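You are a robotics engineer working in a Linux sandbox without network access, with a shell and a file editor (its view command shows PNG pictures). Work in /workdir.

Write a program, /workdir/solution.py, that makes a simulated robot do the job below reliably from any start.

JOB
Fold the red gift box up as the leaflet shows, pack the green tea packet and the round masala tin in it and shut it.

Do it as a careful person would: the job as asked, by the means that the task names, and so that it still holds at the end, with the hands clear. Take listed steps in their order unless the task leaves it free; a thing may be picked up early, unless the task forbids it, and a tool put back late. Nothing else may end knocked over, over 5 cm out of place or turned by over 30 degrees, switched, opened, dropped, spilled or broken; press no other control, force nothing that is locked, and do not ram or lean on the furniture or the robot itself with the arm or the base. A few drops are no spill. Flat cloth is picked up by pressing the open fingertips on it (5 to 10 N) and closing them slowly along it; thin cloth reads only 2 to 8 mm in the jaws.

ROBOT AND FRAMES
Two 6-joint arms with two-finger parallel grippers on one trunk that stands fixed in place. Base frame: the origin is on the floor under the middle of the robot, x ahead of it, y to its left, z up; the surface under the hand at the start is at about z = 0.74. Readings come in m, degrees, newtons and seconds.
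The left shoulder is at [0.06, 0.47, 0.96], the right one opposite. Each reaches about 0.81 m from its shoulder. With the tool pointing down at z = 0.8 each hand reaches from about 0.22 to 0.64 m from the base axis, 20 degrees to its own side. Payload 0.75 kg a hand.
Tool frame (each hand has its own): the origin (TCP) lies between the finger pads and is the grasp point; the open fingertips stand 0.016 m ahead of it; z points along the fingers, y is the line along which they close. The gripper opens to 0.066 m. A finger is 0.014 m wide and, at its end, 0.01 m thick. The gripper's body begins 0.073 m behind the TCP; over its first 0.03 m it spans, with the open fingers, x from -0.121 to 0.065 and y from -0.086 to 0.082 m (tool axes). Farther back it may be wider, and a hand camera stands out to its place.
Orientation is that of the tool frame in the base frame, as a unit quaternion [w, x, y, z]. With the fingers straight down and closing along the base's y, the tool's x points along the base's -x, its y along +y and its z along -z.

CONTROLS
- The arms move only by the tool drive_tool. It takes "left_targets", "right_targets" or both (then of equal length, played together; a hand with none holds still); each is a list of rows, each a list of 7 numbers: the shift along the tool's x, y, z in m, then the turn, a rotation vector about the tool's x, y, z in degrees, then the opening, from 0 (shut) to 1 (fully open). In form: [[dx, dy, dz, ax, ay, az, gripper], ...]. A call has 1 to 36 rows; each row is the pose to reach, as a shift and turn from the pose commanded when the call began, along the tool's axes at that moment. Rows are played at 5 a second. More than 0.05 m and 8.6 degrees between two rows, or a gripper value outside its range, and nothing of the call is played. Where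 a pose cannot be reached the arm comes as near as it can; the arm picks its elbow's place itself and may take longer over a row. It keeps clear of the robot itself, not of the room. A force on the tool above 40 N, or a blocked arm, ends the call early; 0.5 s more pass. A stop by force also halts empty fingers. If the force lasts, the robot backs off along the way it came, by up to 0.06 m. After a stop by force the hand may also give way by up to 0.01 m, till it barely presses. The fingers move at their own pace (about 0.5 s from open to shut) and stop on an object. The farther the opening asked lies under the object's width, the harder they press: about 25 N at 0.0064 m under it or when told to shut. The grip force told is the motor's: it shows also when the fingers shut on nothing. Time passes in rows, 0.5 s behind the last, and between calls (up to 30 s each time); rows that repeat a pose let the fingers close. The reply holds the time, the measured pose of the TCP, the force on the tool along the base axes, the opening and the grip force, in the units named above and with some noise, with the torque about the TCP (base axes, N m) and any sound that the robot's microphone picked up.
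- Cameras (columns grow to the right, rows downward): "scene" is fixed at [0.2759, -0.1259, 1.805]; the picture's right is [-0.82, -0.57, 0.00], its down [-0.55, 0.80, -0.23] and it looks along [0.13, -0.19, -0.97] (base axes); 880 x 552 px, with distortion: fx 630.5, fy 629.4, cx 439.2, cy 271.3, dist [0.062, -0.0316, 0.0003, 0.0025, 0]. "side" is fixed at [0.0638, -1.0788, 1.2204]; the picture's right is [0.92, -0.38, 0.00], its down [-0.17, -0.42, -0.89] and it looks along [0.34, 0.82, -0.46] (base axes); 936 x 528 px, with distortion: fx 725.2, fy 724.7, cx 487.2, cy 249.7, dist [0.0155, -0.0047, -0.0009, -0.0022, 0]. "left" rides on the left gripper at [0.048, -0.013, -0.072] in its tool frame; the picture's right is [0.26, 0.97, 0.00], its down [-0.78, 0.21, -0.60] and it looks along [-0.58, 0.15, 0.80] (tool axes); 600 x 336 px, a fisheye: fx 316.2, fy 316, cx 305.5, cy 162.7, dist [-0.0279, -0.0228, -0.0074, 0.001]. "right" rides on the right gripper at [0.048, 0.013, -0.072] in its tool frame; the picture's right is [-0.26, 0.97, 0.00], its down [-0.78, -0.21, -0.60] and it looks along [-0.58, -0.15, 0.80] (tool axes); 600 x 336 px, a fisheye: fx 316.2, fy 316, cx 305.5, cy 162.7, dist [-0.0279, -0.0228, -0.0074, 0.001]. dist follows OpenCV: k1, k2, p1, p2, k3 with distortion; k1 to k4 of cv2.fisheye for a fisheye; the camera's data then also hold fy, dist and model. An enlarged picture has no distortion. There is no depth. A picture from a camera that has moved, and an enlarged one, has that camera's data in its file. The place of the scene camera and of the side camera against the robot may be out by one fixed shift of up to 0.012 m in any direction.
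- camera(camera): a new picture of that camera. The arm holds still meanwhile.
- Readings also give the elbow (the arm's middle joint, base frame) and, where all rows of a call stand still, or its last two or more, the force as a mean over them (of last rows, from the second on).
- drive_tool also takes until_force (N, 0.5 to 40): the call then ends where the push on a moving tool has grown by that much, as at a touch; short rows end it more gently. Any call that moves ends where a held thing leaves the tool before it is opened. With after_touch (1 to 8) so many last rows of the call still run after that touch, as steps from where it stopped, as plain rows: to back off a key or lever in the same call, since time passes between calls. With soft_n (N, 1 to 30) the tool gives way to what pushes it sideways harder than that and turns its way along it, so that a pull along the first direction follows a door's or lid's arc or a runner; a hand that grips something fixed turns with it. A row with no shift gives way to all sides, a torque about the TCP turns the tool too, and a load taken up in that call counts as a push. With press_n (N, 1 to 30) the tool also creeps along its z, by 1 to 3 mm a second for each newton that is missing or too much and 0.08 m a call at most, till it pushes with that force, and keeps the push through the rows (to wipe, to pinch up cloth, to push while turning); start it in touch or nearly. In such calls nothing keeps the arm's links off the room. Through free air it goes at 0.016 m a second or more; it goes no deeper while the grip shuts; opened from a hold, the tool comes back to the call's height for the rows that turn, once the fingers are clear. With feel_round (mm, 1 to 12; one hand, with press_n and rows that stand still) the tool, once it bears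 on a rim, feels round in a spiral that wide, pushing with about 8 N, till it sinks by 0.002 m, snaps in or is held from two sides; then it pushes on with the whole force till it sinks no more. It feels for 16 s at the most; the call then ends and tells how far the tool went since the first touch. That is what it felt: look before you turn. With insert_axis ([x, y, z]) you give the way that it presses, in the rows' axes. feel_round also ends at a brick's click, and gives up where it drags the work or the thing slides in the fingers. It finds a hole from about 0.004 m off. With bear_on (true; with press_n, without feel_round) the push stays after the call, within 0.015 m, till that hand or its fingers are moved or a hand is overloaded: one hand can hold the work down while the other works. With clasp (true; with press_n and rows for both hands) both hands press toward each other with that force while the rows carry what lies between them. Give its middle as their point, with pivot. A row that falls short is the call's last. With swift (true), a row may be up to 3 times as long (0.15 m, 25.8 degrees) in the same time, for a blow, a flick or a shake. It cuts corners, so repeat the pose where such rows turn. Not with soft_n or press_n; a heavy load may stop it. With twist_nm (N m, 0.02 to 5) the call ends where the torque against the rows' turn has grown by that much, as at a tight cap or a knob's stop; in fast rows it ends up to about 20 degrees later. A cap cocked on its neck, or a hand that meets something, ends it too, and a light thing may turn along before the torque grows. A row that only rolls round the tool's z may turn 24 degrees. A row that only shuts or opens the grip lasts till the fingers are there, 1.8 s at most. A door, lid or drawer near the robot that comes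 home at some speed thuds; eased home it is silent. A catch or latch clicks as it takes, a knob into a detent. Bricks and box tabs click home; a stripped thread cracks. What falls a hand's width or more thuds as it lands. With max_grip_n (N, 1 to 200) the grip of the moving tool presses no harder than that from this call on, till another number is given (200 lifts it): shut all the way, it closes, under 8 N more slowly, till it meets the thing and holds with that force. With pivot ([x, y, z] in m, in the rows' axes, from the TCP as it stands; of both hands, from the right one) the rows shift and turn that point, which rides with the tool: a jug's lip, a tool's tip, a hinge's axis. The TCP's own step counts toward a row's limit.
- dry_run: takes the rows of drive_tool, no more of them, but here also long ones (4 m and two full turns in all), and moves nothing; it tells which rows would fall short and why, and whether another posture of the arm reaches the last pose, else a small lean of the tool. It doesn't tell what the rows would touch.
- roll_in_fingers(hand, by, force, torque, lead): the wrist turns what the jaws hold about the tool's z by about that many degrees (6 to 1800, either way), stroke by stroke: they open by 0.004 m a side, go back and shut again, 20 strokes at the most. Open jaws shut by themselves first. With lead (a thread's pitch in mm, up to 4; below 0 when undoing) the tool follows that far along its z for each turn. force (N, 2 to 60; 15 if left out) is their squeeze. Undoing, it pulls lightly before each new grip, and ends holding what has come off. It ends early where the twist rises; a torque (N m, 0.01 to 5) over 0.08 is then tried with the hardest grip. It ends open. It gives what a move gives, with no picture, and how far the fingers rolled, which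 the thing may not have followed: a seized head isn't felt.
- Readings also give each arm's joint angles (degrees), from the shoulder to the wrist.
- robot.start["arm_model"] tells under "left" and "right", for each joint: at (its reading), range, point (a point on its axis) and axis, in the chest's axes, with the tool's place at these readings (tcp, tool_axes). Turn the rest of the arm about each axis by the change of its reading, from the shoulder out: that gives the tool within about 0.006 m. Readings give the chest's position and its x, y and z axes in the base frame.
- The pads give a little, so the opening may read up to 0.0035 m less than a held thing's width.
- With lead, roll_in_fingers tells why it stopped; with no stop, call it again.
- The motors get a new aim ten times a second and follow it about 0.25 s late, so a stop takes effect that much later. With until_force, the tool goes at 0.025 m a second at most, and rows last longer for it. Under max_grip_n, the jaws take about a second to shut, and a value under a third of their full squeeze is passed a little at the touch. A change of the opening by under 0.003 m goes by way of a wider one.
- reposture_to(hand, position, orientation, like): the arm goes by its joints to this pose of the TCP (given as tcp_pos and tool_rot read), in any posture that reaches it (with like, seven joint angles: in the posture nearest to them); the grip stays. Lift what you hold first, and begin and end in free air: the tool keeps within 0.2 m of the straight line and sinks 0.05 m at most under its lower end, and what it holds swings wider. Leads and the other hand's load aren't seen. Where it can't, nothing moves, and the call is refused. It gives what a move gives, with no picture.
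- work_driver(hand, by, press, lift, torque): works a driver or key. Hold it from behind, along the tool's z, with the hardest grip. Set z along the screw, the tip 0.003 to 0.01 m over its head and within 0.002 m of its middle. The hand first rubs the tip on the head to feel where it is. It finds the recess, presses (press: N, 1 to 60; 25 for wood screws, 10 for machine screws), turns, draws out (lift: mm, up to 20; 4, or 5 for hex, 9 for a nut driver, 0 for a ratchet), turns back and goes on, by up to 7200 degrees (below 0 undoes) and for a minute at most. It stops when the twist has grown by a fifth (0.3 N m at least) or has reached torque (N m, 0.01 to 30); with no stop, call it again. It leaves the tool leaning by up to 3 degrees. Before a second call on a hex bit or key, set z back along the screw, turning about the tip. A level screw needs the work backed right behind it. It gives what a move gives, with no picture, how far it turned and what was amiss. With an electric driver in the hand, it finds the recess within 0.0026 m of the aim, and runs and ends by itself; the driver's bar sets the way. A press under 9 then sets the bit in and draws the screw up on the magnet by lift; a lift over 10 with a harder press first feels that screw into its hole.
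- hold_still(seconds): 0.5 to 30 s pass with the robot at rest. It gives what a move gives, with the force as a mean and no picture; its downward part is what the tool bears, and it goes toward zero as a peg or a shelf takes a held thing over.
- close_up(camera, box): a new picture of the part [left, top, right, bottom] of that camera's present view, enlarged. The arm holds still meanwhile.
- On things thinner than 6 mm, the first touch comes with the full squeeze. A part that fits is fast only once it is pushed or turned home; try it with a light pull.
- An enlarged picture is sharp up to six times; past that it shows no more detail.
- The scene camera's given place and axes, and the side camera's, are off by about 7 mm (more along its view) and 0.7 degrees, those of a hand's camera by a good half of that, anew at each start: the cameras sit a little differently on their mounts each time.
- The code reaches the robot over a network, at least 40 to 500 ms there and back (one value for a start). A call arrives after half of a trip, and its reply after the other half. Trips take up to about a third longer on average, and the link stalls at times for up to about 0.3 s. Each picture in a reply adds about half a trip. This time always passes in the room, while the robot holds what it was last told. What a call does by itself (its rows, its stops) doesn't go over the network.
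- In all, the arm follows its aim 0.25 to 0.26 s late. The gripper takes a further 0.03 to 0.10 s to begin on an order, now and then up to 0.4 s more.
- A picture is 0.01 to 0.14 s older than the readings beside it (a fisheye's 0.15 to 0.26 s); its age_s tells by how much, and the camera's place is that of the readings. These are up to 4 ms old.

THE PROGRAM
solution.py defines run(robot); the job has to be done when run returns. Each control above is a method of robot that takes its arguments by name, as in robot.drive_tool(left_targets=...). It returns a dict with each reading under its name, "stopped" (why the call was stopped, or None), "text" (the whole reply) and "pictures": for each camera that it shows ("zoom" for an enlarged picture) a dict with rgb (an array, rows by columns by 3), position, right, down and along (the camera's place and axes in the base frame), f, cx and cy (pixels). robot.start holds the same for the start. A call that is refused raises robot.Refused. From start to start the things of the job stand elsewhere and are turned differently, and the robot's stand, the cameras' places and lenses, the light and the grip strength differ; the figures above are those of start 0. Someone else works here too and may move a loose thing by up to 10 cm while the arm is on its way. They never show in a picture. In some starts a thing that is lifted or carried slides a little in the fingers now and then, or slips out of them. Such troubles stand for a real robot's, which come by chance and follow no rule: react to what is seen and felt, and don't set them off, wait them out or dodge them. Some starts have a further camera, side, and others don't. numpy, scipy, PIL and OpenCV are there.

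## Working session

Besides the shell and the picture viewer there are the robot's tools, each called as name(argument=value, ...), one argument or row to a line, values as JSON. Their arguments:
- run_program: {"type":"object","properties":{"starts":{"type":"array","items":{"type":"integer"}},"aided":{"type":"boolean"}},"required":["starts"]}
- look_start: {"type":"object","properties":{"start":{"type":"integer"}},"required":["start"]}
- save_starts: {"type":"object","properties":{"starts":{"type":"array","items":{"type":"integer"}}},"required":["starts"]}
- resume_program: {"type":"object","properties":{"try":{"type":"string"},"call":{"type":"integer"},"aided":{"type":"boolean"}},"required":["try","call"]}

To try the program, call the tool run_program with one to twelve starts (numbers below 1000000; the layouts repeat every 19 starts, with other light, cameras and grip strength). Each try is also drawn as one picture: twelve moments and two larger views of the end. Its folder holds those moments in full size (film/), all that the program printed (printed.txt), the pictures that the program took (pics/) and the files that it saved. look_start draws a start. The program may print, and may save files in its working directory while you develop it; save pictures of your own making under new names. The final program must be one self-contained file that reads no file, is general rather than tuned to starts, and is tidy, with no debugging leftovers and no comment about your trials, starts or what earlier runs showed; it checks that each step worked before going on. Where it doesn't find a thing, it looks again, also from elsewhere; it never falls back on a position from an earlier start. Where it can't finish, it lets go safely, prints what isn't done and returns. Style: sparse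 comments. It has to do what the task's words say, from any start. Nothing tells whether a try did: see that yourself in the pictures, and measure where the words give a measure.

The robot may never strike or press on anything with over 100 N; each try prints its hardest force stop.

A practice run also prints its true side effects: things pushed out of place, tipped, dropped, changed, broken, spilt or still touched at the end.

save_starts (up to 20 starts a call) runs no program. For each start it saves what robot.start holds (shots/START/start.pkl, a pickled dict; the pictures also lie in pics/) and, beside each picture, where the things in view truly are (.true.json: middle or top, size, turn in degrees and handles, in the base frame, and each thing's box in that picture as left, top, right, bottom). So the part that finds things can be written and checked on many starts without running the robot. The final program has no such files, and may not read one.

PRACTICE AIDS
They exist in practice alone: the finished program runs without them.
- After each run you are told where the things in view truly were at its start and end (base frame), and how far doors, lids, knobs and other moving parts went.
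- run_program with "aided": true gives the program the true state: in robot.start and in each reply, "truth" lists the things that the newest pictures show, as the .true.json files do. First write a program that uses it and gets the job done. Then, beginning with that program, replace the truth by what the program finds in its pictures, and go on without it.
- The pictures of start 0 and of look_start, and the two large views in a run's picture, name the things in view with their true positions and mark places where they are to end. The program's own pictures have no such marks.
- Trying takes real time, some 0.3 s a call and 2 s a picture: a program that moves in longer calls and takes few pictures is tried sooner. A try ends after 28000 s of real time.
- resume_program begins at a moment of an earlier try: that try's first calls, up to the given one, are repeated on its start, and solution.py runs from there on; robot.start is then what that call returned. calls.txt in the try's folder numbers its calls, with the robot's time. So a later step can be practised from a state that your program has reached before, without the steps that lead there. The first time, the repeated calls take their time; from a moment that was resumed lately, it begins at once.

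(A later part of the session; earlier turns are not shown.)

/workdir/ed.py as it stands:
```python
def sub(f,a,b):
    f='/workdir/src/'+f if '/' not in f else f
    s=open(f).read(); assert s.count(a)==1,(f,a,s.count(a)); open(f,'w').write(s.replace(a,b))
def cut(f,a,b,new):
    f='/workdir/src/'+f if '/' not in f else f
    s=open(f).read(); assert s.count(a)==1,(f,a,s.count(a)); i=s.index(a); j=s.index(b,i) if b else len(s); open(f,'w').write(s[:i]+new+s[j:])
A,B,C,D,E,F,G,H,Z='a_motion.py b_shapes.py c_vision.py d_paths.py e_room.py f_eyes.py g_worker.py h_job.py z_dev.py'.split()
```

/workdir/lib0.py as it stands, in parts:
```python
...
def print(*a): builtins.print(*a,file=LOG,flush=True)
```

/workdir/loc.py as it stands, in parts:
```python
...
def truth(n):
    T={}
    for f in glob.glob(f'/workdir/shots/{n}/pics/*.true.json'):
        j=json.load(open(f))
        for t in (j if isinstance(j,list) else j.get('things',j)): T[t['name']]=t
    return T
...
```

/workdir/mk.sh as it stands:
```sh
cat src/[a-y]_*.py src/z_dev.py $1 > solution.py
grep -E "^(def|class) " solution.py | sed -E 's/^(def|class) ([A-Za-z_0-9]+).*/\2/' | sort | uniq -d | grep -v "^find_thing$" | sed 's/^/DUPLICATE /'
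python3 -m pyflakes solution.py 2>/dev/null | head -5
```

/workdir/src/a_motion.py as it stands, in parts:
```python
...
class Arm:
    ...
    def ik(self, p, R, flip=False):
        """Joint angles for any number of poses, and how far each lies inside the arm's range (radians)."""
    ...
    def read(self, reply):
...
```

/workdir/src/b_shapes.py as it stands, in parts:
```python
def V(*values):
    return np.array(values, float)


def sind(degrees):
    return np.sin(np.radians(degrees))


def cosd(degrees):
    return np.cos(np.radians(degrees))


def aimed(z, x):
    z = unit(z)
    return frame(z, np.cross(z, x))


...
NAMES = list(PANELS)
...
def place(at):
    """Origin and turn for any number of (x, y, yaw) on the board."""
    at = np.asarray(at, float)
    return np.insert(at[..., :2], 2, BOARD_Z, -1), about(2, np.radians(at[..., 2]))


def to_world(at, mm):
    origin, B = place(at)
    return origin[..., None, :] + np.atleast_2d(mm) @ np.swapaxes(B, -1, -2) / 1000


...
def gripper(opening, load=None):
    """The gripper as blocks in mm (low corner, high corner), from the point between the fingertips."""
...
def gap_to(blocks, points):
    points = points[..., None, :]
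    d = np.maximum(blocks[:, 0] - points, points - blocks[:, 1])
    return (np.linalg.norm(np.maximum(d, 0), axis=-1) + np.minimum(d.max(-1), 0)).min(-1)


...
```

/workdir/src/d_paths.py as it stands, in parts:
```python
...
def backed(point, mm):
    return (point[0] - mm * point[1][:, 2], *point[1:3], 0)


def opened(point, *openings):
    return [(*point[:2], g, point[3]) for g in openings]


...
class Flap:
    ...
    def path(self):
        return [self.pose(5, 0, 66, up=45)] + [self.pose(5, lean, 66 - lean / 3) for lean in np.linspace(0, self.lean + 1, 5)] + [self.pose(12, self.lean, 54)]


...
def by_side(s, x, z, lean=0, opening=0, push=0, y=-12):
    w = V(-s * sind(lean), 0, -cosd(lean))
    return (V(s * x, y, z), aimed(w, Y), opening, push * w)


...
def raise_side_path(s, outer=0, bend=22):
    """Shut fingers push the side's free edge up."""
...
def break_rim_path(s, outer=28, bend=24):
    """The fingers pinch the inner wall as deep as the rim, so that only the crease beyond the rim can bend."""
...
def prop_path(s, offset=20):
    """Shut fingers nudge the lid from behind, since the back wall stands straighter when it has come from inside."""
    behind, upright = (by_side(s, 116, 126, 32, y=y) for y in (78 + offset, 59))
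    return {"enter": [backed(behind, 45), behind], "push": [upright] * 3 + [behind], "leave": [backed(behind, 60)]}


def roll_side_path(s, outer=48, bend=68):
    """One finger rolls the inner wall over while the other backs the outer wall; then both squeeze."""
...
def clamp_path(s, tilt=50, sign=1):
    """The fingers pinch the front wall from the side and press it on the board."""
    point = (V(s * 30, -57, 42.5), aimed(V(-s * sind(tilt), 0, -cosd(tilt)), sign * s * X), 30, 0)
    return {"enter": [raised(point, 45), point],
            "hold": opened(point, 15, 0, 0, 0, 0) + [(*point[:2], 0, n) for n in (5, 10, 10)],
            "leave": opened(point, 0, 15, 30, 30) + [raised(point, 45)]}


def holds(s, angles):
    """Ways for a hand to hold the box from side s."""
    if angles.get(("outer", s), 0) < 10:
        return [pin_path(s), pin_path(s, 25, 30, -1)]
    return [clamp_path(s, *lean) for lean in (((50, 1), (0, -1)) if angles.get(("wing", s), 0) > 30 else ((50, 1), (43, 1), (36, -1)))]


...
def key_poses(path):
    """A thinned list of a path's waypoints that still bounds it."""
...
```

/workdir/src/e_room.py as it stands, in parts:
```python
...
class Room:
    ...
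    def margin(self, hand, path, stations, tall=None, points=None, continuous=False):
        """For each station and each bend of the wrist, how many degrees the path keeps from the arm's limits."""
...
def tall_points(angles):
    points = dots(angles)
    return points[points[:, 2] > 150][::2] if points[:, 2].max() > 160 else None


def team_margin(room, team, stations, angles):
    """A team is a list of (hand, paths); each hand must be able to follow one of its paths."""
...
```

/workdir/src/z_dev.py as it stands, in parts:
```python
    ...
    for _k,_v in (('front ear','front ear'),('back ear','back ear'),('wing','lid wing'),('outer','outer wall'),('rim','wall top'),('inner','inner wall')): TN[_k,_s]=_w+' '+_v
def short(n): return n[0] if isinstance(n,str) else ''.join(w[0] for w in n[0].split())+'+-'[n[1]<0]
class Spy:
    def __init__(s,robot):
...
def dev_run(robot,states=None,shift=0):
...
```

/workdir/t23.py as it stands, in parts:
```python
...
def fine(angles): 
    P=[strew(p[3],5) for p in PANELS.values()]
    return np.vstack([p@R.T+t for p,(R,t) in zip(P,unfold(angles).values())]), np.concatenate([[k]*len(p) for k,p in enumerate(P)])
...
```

```bash
cd /workdir; export OMP_NUM_THREADS=1; cat > t34.py <<'E'
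from t25 import *
P=break_rim_path(1); keys=key_poses(P); arm=j.arm['right']
for st in (V(.39,-.14,-90),V(.405,-.16,-45)):
  for flip in (0,1):
    Pw,R=to_world(st,np.array([k[0] for k in keys])),place(st)[1]@np.array([k[1] for k in keys])
    q,room=arm.ik(Pw,R,flip); print(st,flip); print(np.c_[np.degrees(q).round(),np.degrees(room).round(),np.array([k[0] for k in keys]).round()])
E
python3 t34.py
```

```text
[  0.39  -0.14 -90.  ] 0
[[   3.   14.  127.   53.   51.  144.   30.  183.  -12.   86.]
 [  10.   24.  127.   64.   43.  136.   38.  142.  -12.   34.]
 [  11.   24.  127.   67.   43.  134.   40.  132.  -12.   37.]
 [  23.   21.  121.   25.   35. -177.   -3.  136.  -12.   30.]
 [  36.   27.  111.  -11.   49. -137.   37.  139.  -12.   24.]
 [  40.   32.  104.  -19.   60. -128.   37.  140.  -12.   21.]
 [  45.   34.   96.  -20.   73. -125.   35.  115.  -12.   51.]
 [  47.   36.   90.  -20.   77. -125.   33.   94.  -12.   58.]
 [  45.   26.   93.  -16.   77. -130.   43.   98.  -12.  111.]]
[  0.39  -0.14 -90.  ] 1
[[   3.   14.  127. -127.  -51.  -36.   47.  183.  -12.   86.]
 [  10.   24.  127. -116.  -43.  -44.   45.  142.  -12.   34.]
 [  11.   24.  127. -113.  -43.  -46.   45.  132.  -12.   37.]
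 [  23.   21.  121. -155.  -35.    3.   19.  136.  -12.   30.]
 [  36.   27.  111.  169.  -49.   43.    5.  139.  -12.   24.]
 [  40.   32.  104.  161.  -60.   52.   13.  140.  -12.   21.]
 [  45.   34.   96.  160.  -73.   55.   14.  115.  -12.   51.]
 [  47.   36.   90.  160.  -77.   55.   14.   94.  -12.   58.]
 [  45.   26.   93.  164.  -77.   50.   10.   98.  -12.  111.]]
[  0.405  -0.16  -45.   ] 0
[[   8.   54.   53.   30.   97.  140.   15.  183.  -12.   86.]
 [  11.   53.   65.   31.   86.  138.   16.  142.  -12.   34.]
 [  12.   53.   66.   33.   87.  137.   16.  132.  -12.   37.]
 [  19.   42.   80.   15.   66.  147.   27.  136.  -12.   30.]
 [  29.   37.   90.  -12.   51.  172.    2.  139.  -12.   24.]
 [  34.   38.   93.  -29.   49. -171.    3.  140.  -12.   21.]
 [  40.   34.   94.  -35.   54. -163.   11.  115.  -12.   51.]
 [  43.   33.   95.  -35.   57. -161.   13.   94.  -12.   58.]
 [  40.   27.   92.  -25.   62. -173.    1.   98.  -12.  111.]]
[  0.405  -0.16  -45.   ] 1
[[   8.   54.   53. -150.  -97.  -40.    7.  183.  -12.   86.]
 [  11.   53.   65. -149.  -86.  -42.   16.  142.  -12.   34.]
 [  12.   53.   66. -147.  -87.  -43.   16.  132.  -12.   37.]
 [  19.   42.   80. -165.  -66.  -33.    9.  136.  -12.   30.]
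 [  29.   37.   90.  168.  -51.   -8.    6.  139.  -12.   24.]
 [  34.   38.   93.  151.  -49.    9.   23.  140.  -12.   21.]
 [  40.   34.   94.  145.  -54.   17.   29.  115.  -12.   51.]
 [  43.   33.   95.  145.  -57.   19.   29.   94.  -12.   58.]
 [  40.   27.   92.  155.  -62.    7.   19.   98.  -12.  111.]]
```

```bash
cd /workdir; export OMP_NUM_THREADS=1; sed -n 150,240p src/e_room.py; cat > t34.py <<'E'
from t25 import *
import t25
def show(name,hand,path,yaws,tall=True):
    print(name)
    ys=np.arange(-.24,.22,.03)
    for x in (.33,.36,.39,.42,.45):
        row=''
        for yaw in yaws:
            st=np.array([(x,y,yaw) for y in ys]); m=j.room.margin(hand,path,st,tall_points(W) if tall else None)
            row+=''.join('.' if v.max()<1.5 else ('0123456789'[int(min(v.max()/2,9))] if v[0]>=v[1] else 'abcdefghij'[int(min(v.max()/2,9))]) for v in m)+' '
        print('  ',x,row)
print(np.degrees(j.arm['right'].range) if hasattr(j.arm['right'],'range') else j.arm['right'].__dict__.keys())
yaws=range(60,136,15); print('        ',*['%-16d'%y for y in yaws])
show('raise L','left',raise_side_path(1),yaws); show('break L','left',break_rim_path(1),yaws); show('roll L','left',roll_side_path(1),yaws);show('prop L','left',prop_path(1),yaws); show('clamp R','right',clamp_path(-1),yaws)
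show('break R-','right',break_rim_path(-1),yaws); show('roll R-','right',roll_side_path(-1),yaws); show('clamp L','left',clamp_path(1),yaws)
for n in range(19):
    T={**truth(n+19),**truth(n)}
    print(n,[ (k,np.round(v['centre'][:2],2),v.get('yaw')) for k,v in T.items() if 'board' in k or 'mat' in k])
E
python3 t34.py
```

```text
def tall_points(angles):
    points = dots(angles)
    return points[points[:, 2] > 150][::2] if points[:, 2].max() > 160 else None


def team_margin(room, team, stations, angles):
    """A team is a list of (hand, paths); each hand must be able to follow one of its paths."""
    worst, tall = np.full(len(stations), 99.0), tall_points(angles)
    for hand, paths in team:
        ok = worst > 0
        if ok.any():
            worst[ok] = np.minimum(worst[ok], np.max([room.margin(hand, path, stations[ok], tall).max(-1) for path in paths], 0))
    return worst


def find_slide(room, start, goal, angles):
    """A hand, its hold, the bend of its wrist and a row of stations that take the box to goal; or None."""
    t = np.linspace(0, 1, 17)[:, None]
    turn = turn_between(start[2], goal[2])
    along, across = place(room.board)[1].T[:2]
    bends = ((0, 0), (0, -0.02), (0, -0.04), (0, 0.04), (0.07, 0), (-0.07, 0), (0.07, -0.05), (0.07, 0.04), (0, -0.08))
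    ways = np.array([start + np.r_[goal[:2] - start[:2], total] * t + np.minimum(2 * np.sin(np.pi * t), 1) * (a * along + b * across)
                     for total in (turn, turn - 360 * np.sign(turn)) if abs(total) < 250 for a, b in bends])
    clear = room.standing(ways.reshape(-1, 3), angles, 25).reshape(ways.shape[:-1])
    ways, found = ways[(clear > min(clear[0, 0] - 3, 0)).all(-1)], []
    for hand in HANDS if len(ways) else ():
        for k, path in enumerate(handle_paths(angles, to_local(ways[0, 8], room.arms[hand].shoulder)[0])):
            margins = room.margin(hand, path["hold"][-1:], ways, tall_points(angles), continuous=True).min(1)
            if margins.max() > 1.5:
                margins = np.minimum(margins, room.margin(hand, path["enter"][:1], ways[:, [0, -1]]).min(1) + 1.5)
            for way, flip in np.argwhere(margins > 1.5):
                merit = min(margins[way, flip], 12) - 0.3 * k - 2 * flip - 20 * (hand == "left") - 0.03 * distance(ways[way, 1:], ways[way, :-1]).sum()
                found.append((merit, hand, path, flip, ways[way]))
    return max(found, key=lambda f: f[0])[1:] if found else None


def open_stations(room, at, angles, overhang):
    """Without a handle the box can be slid but not turned."""
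    stations = STATIONS if has_handle(angles) else STATIONS[STATIONS[:, 2] == 0] + at * Z
    return stations[room.standing(stations, angles, overhang) > 0]


def good_stations(room, at, angles, teams, near):
    """Stations that suit one of the teams, the best first, as (cost, station, team). Staying put is cheapest."""
    stations = np.vstack([at, open_stations(room, at, angles, -3)])
    cost = 70 + 0.15 * distance(stations, at) + (0 if near is None else 0.8 * distance(stations, V(*near)))
    cost[0] -= 70 if room.standing(at[None], angles, 12)[0] > -15 else -200
    found = []
    for chunk in np.array_split(np.argsort(cost), len(cost) // 400 + 1):
        if len(found) > 30 and cost[chunk[0]] > min(f[0] for f in found):
            break
        margins = np.array([team_margin(room, team, stations[chunk], angles) for team in teams])
        found += [(cost[i] + 14 * max(9 - m.max(), 0), stations[i], np.minimum(m, 9).argmax()) for i, m in zip(chunk, margins.T) if m.max() > 1.5]
    spread = []
    for entry in sorted(found, key=lambda f: f[0]):
        if len(spread) < 14 and all(distance(entry[1], other[1]) > 18 + 3 * len(spread) for other in spread):
            spread.append(entry)
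    return spread


def plan_station(room, at, angles, teams, near=None):
    """A team's index and the next slide toward a good station for it; no slide if the box may stay."""
    goals = good_stations(room, at, angles, teams, near)
    if not goals:
        raise NoRoom("there is no place on the board where the hands reach the box")

    def direct(goals):
        for _, station, team in goals:
            slide = None if distance(station, at) < 1 else find_slide(room, at, station, angles)
            if slide or distance(station, at) < 1:
                return team, slide
        return None

    def by_a_stop():
        stops = open_stations(room, at, angles, 5)
        legs = np.c_[distance(stops, at), distance(stops, goals[0][1])]
        for stop in stops[np.argsort(legs.sum(1) + 0.3 * legs.max(1))[:2000:50]]:
            slide = find_slide(room, at, stop, angles)
            if slide and any(find_slide(room, stop, goal[1], angles) for goal in goals[:2]):
                return goals[0][2], slide
        return None

    best = sum(goal[0] < goals[0][0] + 90 for goal in goals)
    plan = direct(goals[:best]) or by_a_stop() or direct(goals[best:])
    if not plan:
        raise NoRoom("the box can't be slid to a place where the hands reach it")
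    return plan
dict_keys(['hand', 'shoulder', 'upper', 'fore', 'reach', 'sign', 'limits', 'offset', 'bias', 'told', 'q', 'width', 'force', 'torque', 'cmd', 'aim', 'way', 'push', 'grip'])
         60               75               90               105              120              135             
raise L
   0.33 ...1799999999999 ..89999999999998 4876666666778897 4321111......566 ................ ................ 
   0.36 ....268999999999 ..38999999999998 .787777777889997 5432222223345566 ................ ................ 
   0.39 .....25689999999 ...4999999999998 .189888888999997 1544333333455676 4421............ ................ 
   0.42 .......346788899 ....499999999998 ..39999999999997 .565444444556776 .4321..........4 ................ 
   0.45 .........2345566 .....38999999998 ...4999999999997 ..76555555667786 .34321...0...345 .15431.......... 
break L
   0.33 .......468999999 .......489999998 .......478877776 .......344544445 ................ ................ 
   0.36 ........56789999 ........59999998 ........59998896 .......145655555 ................ ................ 
   0.39 ........24577899 ........26999998 ........37999996 ........35676665 .........12341.. ................ 
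   0.42 .........1356778 .........4789998 .........4799996 .........4677775 .........1245555 ................ 
   0.45 ..........123566 ..........467888 ..........479996 ..........478995 ..........345666 ................ 
roll L
   0.33 .....15899999999 .....48999999999 ....267777778888 ....443323334456 ....111......... ................ 
   0.36 ......3689999999 .....16899999999 .....48888889999 ....154444445567 ....2211....012. ................ 
   0.39 .......467899999 ......3699999999 ......5899999999 .....35555556677 .....32110011223 .....2221....... 
   0.42 ........45678999 .......369999999 ......2699999999 ......4666667788 .....13222222334 .....1421....... 
   0.45 .........2456789 ........36999999 .......368999999 .......577778899 ......2333333445 ......3321.....1 
prop L
   0.33 2999999999999999 9999999999999999 9987766666783... 555554332221.... 444444443221.... .2444444444444.. 
   0.36 .599999999999999 9999999999999999 9998877777899976 998755433333.... 8888764432211... .15555f5555433.. 
   0.39 ..69999999999999 5999999999999999 9999988888999999 99876554444452.. 7998765432211... ..9999876543321. 
   0.42 ...6999999999999 .799999999999999 9999999999999999 9998765555556785 49997654332222.. ..8999876543221. 
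   0.45 ....499999999999 .089999999999999 3999999999999999 7999876666667899 1999876543322333 ..59998754432211 
clamp R
   0.33 jjihgfe321...... jjj9987654322122 j999999998887740 jj999999998641.. 99999999753..... 999987531....... 
   0.36 jjih654310...... j999987655433333 999999999999751. 9999999998641... 9999998642...... 9987642......... 
   0.39 j987654310.....1 9999988765544441 99999999999752.. 999999997641.... 999987541....... 876531.......... 
   0.42 9987654321....12 999999877655552. 9999999998752... 9999998653...... 8876542......... 5421............ 
   0.45 99876543211..12. 99999998776652.. 999999998642.... 999876542....... 65432........... 1............... 
break R-
   0.33 ................ 5544445443...... 8877778874...... 9999999984...... 9999998874...... 999997642....... 
   0.36 ................ 6655556541...... 9988899960...... 999999995....... 999998765....... 99997642........ 
   0.39 1..14321........ 776667653....... 999999973....... 999999972....... 999876542....... 7776542......... 
   0.42 55455421........ 88777764........ 99999974........ 99998874........ 98775431........ 221............. 
   0.45 6666543......... 9999874......... 9999974......... 9887764......... 876532.......... ................ 
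roll R-
   0.33 ..........111... 6654433323334... 8888877777762... 999999999984.... 999999999851.... 99999987642..... 
   0.36 ..210....1122... 7765544444451... 999998888884.... 999999999861.... 99999999963..... 9999987531...... 
   0.39 432211001123.... 877665555553.... 999999999850.... 99999999963..... 9999999874...... 99987643........ 
   0.42 543322222231.... 98877666665..... 99999999962..... 9999999973...... 999987764....... 987652.......... 
   0.45 65443333332..... 9998877775...... 9999999863...... 999999964....... 98876543........ 431............. 
clamp L
   0.33 ......3579999999 ...146899999999j .046788899999999 22212334567899jj 2......123efghij 443322223deefghc 
   0.36 .......246899999 ....146899999999 ..14799999999999 .333334556789999 2......013456hij 343221112cdeefgh 
   0.39 ........13578999 .....14679999999 ...2579999999999 .144445567889999 01.....013456789 14211...1bcdefgh 
   0.42 ..........245678 .......356899999 ....257899999999 ..25555677899999 .21....123456789 .321.....abcdefg 
   0.45 ............2345 ........24567899 .....24689999999 ...2566778999999 ..31..1123456789 .121......123456 
0 [('grey work board', array([ 0.31, -0.4 ]), -135.0)]
1 [('grey work board', array([ 0.45, -0.11]), -90.0)]
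2 [('grey work board', array([ 0.4 , -0.11]), -90.0)]
3 [('grey work board', array([ 0.46, -0.13]), -90.0)]
4 [('grey work board', array([ 0.45, -0.  ]), -91.0)]
5 [('grey work board', array([ 0.41, -0.08]), -90.0)]
6 [('grey work board', array([ 0.41, -0.08]), -90.0)]
7 [('grey work board', array([ 0.41, -0.08]), -90.0)]
8 [('grey work board', array([ 0.41, -0.08]), -90.0)]
9 [('grey work board', array([ 0.4 , -0.09]), -90.0)]
10 [('grey work board', array([ 0.37, -0.2 ]), -135.0)]
11 [('grey work board', array([ 0.41, -0.13]), -90.0)]
12 [('grey work board', array([ 0.44, -0.14]), -90.0)]
13 [('grey work board', array([ 0.28, -0.43]), -135.0)]
14 [('grey work board', array([ 0.46, -0.12]), -90.0)]
15 [('grey work board', array([ 0.45, -0.16]), -89.0)]
16 [('grey work board', array([ 0.46, -0.13]), -90.0)]
17 [('grey work board', array([ 0.46, -0.03]), -90.0)]
18 [('grey work board', array([ 0.46, -0.13]), -90.0)]
```

```bash
cd /workdir; export OMP_NUM_THREADS=1; grep -n "def gripper" -A14 src/b_shapes.py; cat > t34.py <<'E'
from t25 import *
from t23 import fine
print(np.degrees(j.arm['right'].limits).round())
def brk(s,sign,skew,y,outer=28,bend=24):
    def pinch(outer, a, opening=0, short=0):
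        p,R,g,n=by_side(s, *(V(86, 1) + 57.9 * V(cosd(outer), sind(outer)) + short * V(cosd(a), sind(a))), 90 - a, opening,y=y)
        z=R[:,2]*cosd(skew)+Y*sind(skew)
        return (p,aimed(z,sign*Y),g,n)
    entry, loose, rest = pinch(outer, max(outer + bend, 50), 30, 8), pinch(38, 50, 7), pinch(48, 112)
    return {"enter": [backed(entry, 66), entry, (*loose[:2], 14, 0), loose],
            "bend": opened(loose, 0, 0, 0, 0) + [pinch(*w) for w in ((30, 75), (23, 100), (20, 112))],
            "raise": [pinch(*w) for w in ((40, 116), (60, 118), (72, 119), (82, 119))],
            "leave": [pinch(64, 116), rest] + opened(rest, 8, 16, 28, 28) + [backed(*opened(rest, 28), 72)]}
A={'front':85,'back':80,'lid':0,**{(n,t):87 for n in('front ear','back ear') for t in(1,-1)},**{(n,-1):90 for n in('outer','rim','inner')}}
pts,lab=fine(A); keep=np.array([not(isinstance(NAMES[k],tuple) and NAMES[k][1]==1 and NAMES[k][0] in('outer','rim','inner')) for k in lab]); pts,lab=pts[keep],lab[keep]
def gap(path):
    best=(99,)
    for p in sum(path.values(),[]):
        g=gap_to(gripper(p[2]),(pts-p[0])@p[1]); i=g.argmin()
        if g[i]<best[0]: best=(round(float(g[i]),1),NAMES[lab[i]])
    return best
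S=np.stack(np.meshgrid(np.arange(0.3, 0.5, 0.02), np.arange(-0.36, 0.0, 0.03), np.arange(-180, 180, 10)), -1).reshape(-1, 3)
cl=team_margin(j.room,[('left',holds(-1,A))],S,A); S=S[cl>1.5]; cl=cl[cl>1.5]; print(len(S))
roll=team_margin(j.room,[('right',[roll_side_path(1)])],S,A); rs=team_margin(j.room,[('right',[raise_side_path(1)])],S,A)
print('roll',(np.minimum(roll,cl)>3).sum(),(np.minimum(np.minimum(roll,rs),cl)>3).sum())
for sign in (1,-1):
  for skew in (-15,0,15,25,35,45,55,65):
    y=-12 if sign>0 and skew<20 else -35
    P=brk(1,sign,skew,y); m=np.minimum(team_margin(j.room,[('right',[P])],S,A),cl); all3=np.minimum(m,np.minimum(roll,rs)); two=np.minimum(m,rs)
    print(sign,skew,gap(P),(m>3).sum(),S[m.argmax()],m.max().round(1),'| w raise',(two>3).sum(),S[two.argmax()],two.max().round(1),'| all',(all3>3).sum(),S[all3.argmax()],all3.max().round(1))
E
python3 t34.py
```

```text
119:def gripper(opening, load=None):
120-    """The gripper as blocks in mm (low corner, high corner), from the point between the fingertips."""
121-    h = opening / 2
122-    return V([(-7, h, -32), (7, h + 10, 0)], [(-7, -h - 10, -32), (7, -h, 0)],
123-             [(-19, h, -89), (15, h + 23, -32)], [(-19, -h - 23, -89), (15, -h, -32)],
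124-             [(-22, -86, -119), (22, 86, -89)], [(22, -25, -110), (65, 25, -80)],
125-             [(-121, -25, -135), (-22, 25, -89)], [(-45, -40, -240), (40, 40, -119)],
126-             *[[(-30, -h, -25), (60 if load == TEA else 30, h, 15)]] * bool(load))
127-
128-
129-def gap_to(blocks, points):
130-    points = points[..., None, :]
131-    d = np.maximum(blocks[:, 0] - points, points - blocks[:, 1])
132-    return (np.linalg.norm(np.maximum(d, 0), axis=-1) + np.minimum(d.max(-1), 0)).min(-1)
133-
[[-174.  174.]
 [-103.   69.]
 [   3.  177.]
 [-174.  174.]
 [-104.  125.]
 [-174.  174.]]
591
roll 45 16
1 -15 (-8.1, 'tuck') 2 [   0.42   -0.06 -130.  ] 5.0 | w raise 0 [   0.42   -0.06 -110.  ] -4.1 | all 0 [   0.42   -0.06 -110.  ] -4.1
1 0 (3.0, ('front ear', 1)) 0 [   0.44   -0.03 -140.  ] 2.9 | w raise 0 [   0.3    -0.24 -110.  ] -9.0 | all 0 [   0.3    -0.24 -110.  ] -9.0
1 15 (-0.8, ('front ear', 1)) 0 [   0.44   -0.03 -120.  ] 2.9 | w raise 0 [   0.3    -0.24 -110.  ] -9.0 | all 0 [   0.3    -0.24 -110.  ] -9.0
1 25 (-3.9, 'front') 4 [   0.48   -0.06 -120.  ] 6.4 | w raise 2 [   0.48   -0.03 -110.  ] 6.4 | all 2 [   0.48   -0.03 -110.  ] 6.4
1 35 (-3.9, 'front') 2 [   0.48   -0.03 -100.  ] 10.7 | w raise 2 [   0.48   -0.03 -100.  ] 10.7 | all 0 [   0.48   -0.03 -100.  ] 2.4
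1 45 (-3.9, 'front') 23 [  0.36  -0.06 -10.  ] 9.1 | w raise 7 [  0.46  -0.03 -90.  ] 8.7 | all 0 [   0.48   -0.03 -100.  ] 2.4
1 55 (-3.9, 'front') 52 [  0.38  -0.06 -20.  ] 15.4 | w raise 12 [  0.48  -0.09 -90.  ] 7.4 | all 0 [   0.48   -0.03 -100.  ] 2.4
1 65 (-1.9, ('front ear', 1)) 62 [  0.38  -0.03 -20.  ] 16.0 | w raise 4 [  0.4   -0.15 -40.  ] 5.9 | all 2 [  0.4   -0.15 -40.  ] 5.9
-1 -15 (-22.9, 'tuck') 294 [   0.4    -0.09 -100.  ] 21.4 | w raise 214 [  0.42  -0.12 -90.  ] 18.8 | all 8 [   0.46   -0.06 -110.  ] 6.5
-1 0 (-10.9, ('wing', 1)) 310 [  0.46  -0.09 -90.  ] 19.3 | w raise 261 [  0.46  -0.09 -90.  ] 19.3 | all 15 [   0.48   -0.06 -110.  ] 7.6
-1 15 (-1.6, ('front ear', 1)) 242 [  0.42  -0.09 -40.  ] 15.7 | w raise 189 [  0.46  -0.12 -70.  ] 14.5 | all 8 [  0.38  -0.15 -40.  ] 7.1
-1 25 (-3.6, 'front') 113 [  0.46  -0.03 -40.  ] 11.4 | w raise 61 [  0.48  -0.12 -70.  ] 7.7 | all 6 [   0.46   -0.03 -110.  ] 7.2
-1 35 (-3.9, 'front') 22 [   0.46   -0.06 -110.  ] 16.3 | w raise 21 [   0.44   -0.03 -100.  ] 12.4 | all 4 [   0.48   -0.03 -110.  ] 8.6
-1 45 (-3.9, 'front') 169 [   0.48   -0.06 -100.  ] 16.9 | w raise 128 [   0.48   -0.06 -100.  ] 16.1 | all 12 [   0.48   -0.06 -110.  ] 7.5
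-1 55 (-3.9, 'front') 185 [  0.48  -0.09 -80.  ] 17.5 | w raise 98 [  0.48  -0.09 -80.  ] 17.5 | all 8 [  0.38  -0.15 -40.  ] 7.1
-1 65 (-3.7, 'front') 145 [  0.4   -0.06 -30.  ] 18.0 | w raise 56 [  0.42  -0.12 -50.  ] 11.3 | all 6 [  0.38  -0.15 -40.  ] 7.1
```

```bash
cd /workdir; export OMP_NUM_THREADS=1; python3 - <<'E'
s=open('t34.py').read()
s=s[:s.index('for sign in (1,-1):')]
s+='''
def gaps(path):
    out={}
    for p in sum(path.values(),[]):
        g=gap_to(gripper(p[2]),(pts-p[0])@p[1])
        for k in set(lab[g<12]): out[short(NAMES[k])]=min(out.get(short(NAMES[k]),99),round(float(g[lab==k].min()),1))
    return out
for skew in (12,15,18,22):
  for y in (-12,-20,-28):
    P=brk(1,-1,skew,y); m=np.minimum(team_margin(j.room,[('right',[P])],S,A),cl); all3=np.minimum(m,np.minimum(roll,rs)); two=np.minimum(m,rs)
    print(skew,y,gaps(P),(m>3).sum(),'| all',(all3>3).sum(),S[all3.argmax()],all3.max().round(1))
print(gaps(brk(1,1,0,-12)),gaps(brk(1,1,0,-4)))
'''
s=s.replace("A={'front'","def short(n): return n[0] if isinstance(n,str) else ''.join(w[0] for w in n[0].split())+'+-'[n[1]<0]\nA={'front'")
open('t34.py','w').write(s)
E
python3 t34.py
```

```text
[[-174.  174.]
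 [-103.   69.]
 [   3.  177.]
 [-174.  174.]
 [-104.  125.]
 [-174.  174.]]
591
roll 45 16
12 -12 {'w+': -7.8, 'f': 11.5, 'l': -6.7, 't': -2.4, 'fe+': 0.5} 271 | all 8 [  0.38  -0.15 -40.  ] 7.1
12 -20 {'w+': -1.9, 'f': 7.2, 'l': -2.5, 't': 5.1, 'fe+': -0.3} 265 | all 8 [  0.38  -0.15 -40.  ] 7.1
12 -28 {'w+': 4.4, 'f': 8.3, 'l': 4.6, 'fe+': -1.6} 265 | all 8 [  0.38  -0.15 -40.  ] 7.1
15 -12 {'w+': -2.9, 'f': 6.8, 'l': -2.9, 't': 3.2, 'fe+': -0.2} 250 | all 8 [  0.38  -0.15 -40.  ] 7.1
15 -20 {'w+': 3.5, 'f': 5.6, 'l': 4.0, 'fe+': -0.3, 't': 11.2} 247 | all 8 [  0.38  -0.15 -40.  ] 7.1
15 -28 {'f': 7.7, 'l': 11.1, 'w+': 11.3, 'fe+': -1.6} 244 | all 8 [  0.38  -0.15 -40.  ] 7.1
18 -12 {'w+': 2.8, 'f': 2.6, 'l': 3.1, 'fe+': -1.2, 't': 9.4} 223 | all 8 [  0.38  -0.15 -40.  ] 7.1
18 -20 {'f': 4.7, 'l': 10.1, 'w+': 10.5, 'fe+': -0.5} 218 | all 8 [  0.38  -0.15 -40.  ] 7.1
18 -28 {'f': 7.1, 'fe+': -1.6} 218 | all 8 [  0.38  -0.15 -40.  ] 7.1
22 -12 {'f': 0.9, 'l': 11.9, 'fe+': -2.4} 186 | all 8 [  0.4   -0.15 -40.  ] 5.1
22 -20 {'f': 3.8, 'fe+': -2.4} 183 | all 8 [  0.38  -0.12 -40.  ] 4.9
22 -28 {'f': 4.5, 'fe+': -1.6} 169 | all 8 [  0.38  -0.12 -40.  ] 4.9
{'fe+': 3.0} {'w+': 9.8, 'fe+': 6.0, 'be+': 9.8}
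```

```bash
cd /workdir; export OMP_NUM_THREADS=1; python3 - <<'E'
from ed import *
sub(D,'''    def pinch(outer, a, opening=0, short=0):
        return by_side(s, *(V(86, 1) + 57.9 * V(cosd(outer), sind(outer)) + short * V(cosd(a), sind(a))), 90 - a, opening)
''','''    skew, y = (18, -24) if s > 0 else (0, -10)

    def pinch(outer, a, opening=0, short=0):
        x, z = V(86, 1) + 57.9 * V(cosd(outer), sind(outer)) + (short + 7 * sind(skew)) * V(cosd(a), sind(a))
        return (V(s * x, y, z), aimed(Y * sind(skew) - V(s * cosd(a), 0, sind(a)) * cosd(skew), -s * Y), opening, 0)
''')
E
cat > e66.py <<'E'
def run(robot):
    global STOP_AFTER, MAXT
    STOP_AFTER=12; MAXT=3000
    dev_run(robot,'082_start20/state0439')
E
sh mk.sh e66.py; ls runs/082_start20/state04*; tail -30 runs/082_start20/log.txt; (python3 mock.py -v 1 > mockA.txt 2>&1 &) ; (python3 mock.py -v 13 > mockB.txt 2>&1 &)
```

```text
runs/082_start20/state0418.pkl
runs/082_start20/state0439.pkl
runs/082_start20/state0461.pkl
runs/082_start20/state0482.pkl
   glance 381 t676 409/444 e -0.7 -0.8 0.1  
   glance 390 t691 264/293 e -1.0 0.3 -0.0  
   look 399 t710 378/432 e 0.3 0.4 0.1  | f83 b79 fe+88 be+82 i+21 be-84 i-21
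STEP 10 fold_ear back -1 call 399 t710
STEP 11 fold_ear front -1 call 399 t710
   glance 404 t722 279/313 e 0.0 0.2 0.1  
   look 418 t752 423/490 e -0.0 -0.7 0.0  | f85 b79 fe+88 be+82 i+21 fe-89 be-84 i-21
STEP 11 fold_ear front -1 call 418 t752
STEP 12 roll_side -1 call 418 t752
   glance 423 t763 306/354 e 0.0 -1.1 0.1 i--3  
   look 439 t789 408/458 e -0.6 -0.5 -0.9  | f85 b79 fe+88 be+82 i+21 fe-89 be-84 o-28 i-24
STEP 12 roll_side -1 call 439 t789
   glance 444 t801 314/372 e -0.2 -0.7 -0.8  
   look 461 t830 431/484 e -0.7 -0.0 -0.1 r-+13 i--12  | f76 b75 fe+88 be+82 i+21 fe-89 be-84 o-51 i-24
STEP 12 roll_side -1 call 461 t830
   glance 466 t846 312/344 e 0.0 -0.5 -0.0 r-+13 i--12  
   look 482 t874 477/519 e -0.5 -0.9 -0.2 r-+13 i--12  | f74 b72 fe+88 be+82 i+21 fe-89 be-84 o-53 i-24
STEP 12 roll_side -1 call 482 t874
   glance 487 t889 378/406 e -0.4 -1.3 -0.2 r-+13 i--12  
   look 502 t917 373/455 e -0.4 -0.1 -0.2 r-+6 i-+8 FIXED | f70 b69 fe+88 be+82 i+21 fe-89 be-86 o-53 r--4 i-2
STEP 12 roll_side -1 call 502 t917
   glance 507 t930 352/404 e 0.5 -1.4 -0.2  
   look 522 t953 401/445 e -0.2 -0.1 -0.2 r-+4  | f71 b69 fe+88 be+82 i+21 fe-89 be-84 o-55 r--2 i-3
STEP 12 roll_side -1 call 522 t953
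   glance 526 t963 343/376 e 0.8 -1.4 -0.2 r-+4  
   look 539 t985 401/444 e -0.3 -0.8 -0.2 r-+4  | f71 b69 fe+88 be+82 i+21 fe-89 be-84 o-55 i-3
STEP 12 roll_side -1 call 539 t985
   glance 543 t995 380/398 e 0.4 -0.8 -0.0 r-+4  
   look 557 t1023 441/515 e 1.1 0.8 -0.1 r-+14 i--14  | f68 b63 fe+88 be+82 i+21 fe-89 be-84 o-76 r-2 i-4
END 565 t1048 f69 b63 fe+88 be+82 i+21 fe-89 be-84 o-61 i-3
```

resume_program(
  try="082_start20",
  call=439,
  aided=true,
)

```text
start 20: the program ran to its end; ended at 1029 s after 127 calls; force stops 0; side effects: tea mailer right side is still touched; picture: runs/083_start20/film.png
truly, at the start (base frame, m): red gift box middle [0.402, -0.178, 0.747], turned -112.0 degrees; green tea packet middle [0.342, 0.217, 0.754], turned -12.0 degrees; red gift box inside top [0.405, -0.179, 0.748], turned -112.0 degrees; round masala tin middle [0.544, 0.171, 0.754], turned 52.0 degrees; red gift box left front ear middle [0.364, -0.046, 0.747], turned to -0.0 degrees (shut 90.0, open 0.0); red gift box left inner wall middle [0.467, -0.013, 0.747], turned to -0.0 degrees (shut 90.0, open 0.0); red gift box front wall middle [0.323, -0.146, 0.747], turned to 0.0 degrees (shut 90.0, open 0.0); red gift box left wall top middle [0.456, -0.042, 0.747], turned to -0.0 degrees (shut 90.0, open 0.0); red gift box right front ear middle [0.284, -0.247, 0.747], turned to -0.0 degrees (shut 90.0, open 0.0); red gift box left outer wall middle [0.444, -0.071, 0.747], turned to 0.0 degrees (shut 90.0, open 0.0); red gift box right outer wall middle [0.359, -0.284, 0.747], turned to 0.0 degrees (shut 90.0, open 0.0); red gift box right wall top middle [0.348, -0.314, 0.747], turned to -0.0 degrees (shut 90.0, open 0.0); grey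 work board middle [0.454, -0.11, 0.743], turned -90.0 degrees; red gift box back wall middle [0.481, -0.209, 0.747], turned to -0.0 degrees (shut 90.0, open 0.0); red gift box right inner wall middle [0.336, -0.342, 0.747], turned to -0.0 degrees (shut 90.0, open 0.0); red gift box right back ear middle [0.439, -0.309, 0.747], turned to 0.0 degrees (shut 90.0, open 0.0)
truly, at the end (base frame, m): red gift box middle [0.382, -0.14, 0.747], turned 82.0 degrees; green tea packet middle [0.342, 0.218, 0.754], turned -12.0 degrees; red gift box inside top [0.378, -0.14, 0.748], turned 82.0 degrees; round masala tin middle [0.544, 0.171, 0.754], turned 52.0 degrees; red gift box right outer wall middle [0.399, -0.027, 0.747], turned to -0.1 degrees (shut 90.0, open 0.0); red gift box right wall top middle [0.404, 0.004, 0.747], turned to 1.0 degrees (shut 90.0, open 0.0); red gift box right inner wall middle [0.408, 0.033, 0.758], turned to 21.9 degrees (shut 90.0, open 0.0); red gift box right front ear middle [0.428, -0.062, 0.777], turned to 88.1 degrees (shut 90.0, open 0.0); red gift box right back ear middle [0.36, -0.05, 0.777], turned to 83.6 degrees (shut 90.0, open 0.0); grey work board middle [0.455, -0.109, 0.743], turned -90.0 degrees; red gift box right lid wing middle [0.33, -0.032, 0.861], turned to 0.9 degrees (shut 90.0, open 0.0); red gift box front wall middle [0.44, -0.149, 0.775], turned to 84.8 degrees (shut 90.0, open 0.0); red gift box back wall middle [0.323, -0.132, 0.776], turned to 83.5 degrees (shut 90.0, open 0.0); red gift box lid middle [0.315, -0.13, 0.859], turned to 0.9 degrees (shut 90.0, open 0.0); red gift box left front ear middle [0.403, -0.229, 0.777], turned to 87.6 degrees (shut 90.0, open 0.0); red gift box left back ear middle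 [0.335, -0.221, 0.777], turned to 82.0 degrees (shut 90.0, open 0.0)
truly, parts that move: red gift box left front ear turns from 90 (shut) to 0 (open) degrees: -0 at the start, -8.6 to 152.1 on the way, 87.6 at the end; red gift box left inner wall turns from 90 (shut) to 0 (open) degrees: -0 at the start, -0 to 107.3 on the way, 57.7 at the end; red gift box front wall turns from 90 (shut) to 0 (open) degrees: 0 at the start, 0 to 144.9 on the way, 84.8 at the end; red gift box left wall top turns from 90 (shut) to 0 (open) degrees: -0 at the start, -0.6 to 84.7 on the way, 44.5 at the end; red gift box right front ear turns from 90 (shut) to 0 (open) degrees: -0 at the start, -23.3 to 151.5 on the way, 88.1 at the end; red gift box left outer wall turns from 90 (shut) to 0 (open) degrees: 0 at the start, -2 to 89.8 on the way, 49.7 at the end; red gift box right outer wall turns from 90 (shut) to 0 (open) degrees: 0 at the start, -0.1 to 1.8 on the way, -0.1 at the end; red gift box right wall top turns from 90 (shut) to 0 (open) degrees: -0 at the start, -0 to 1.6 on the way, 1 at the end
```

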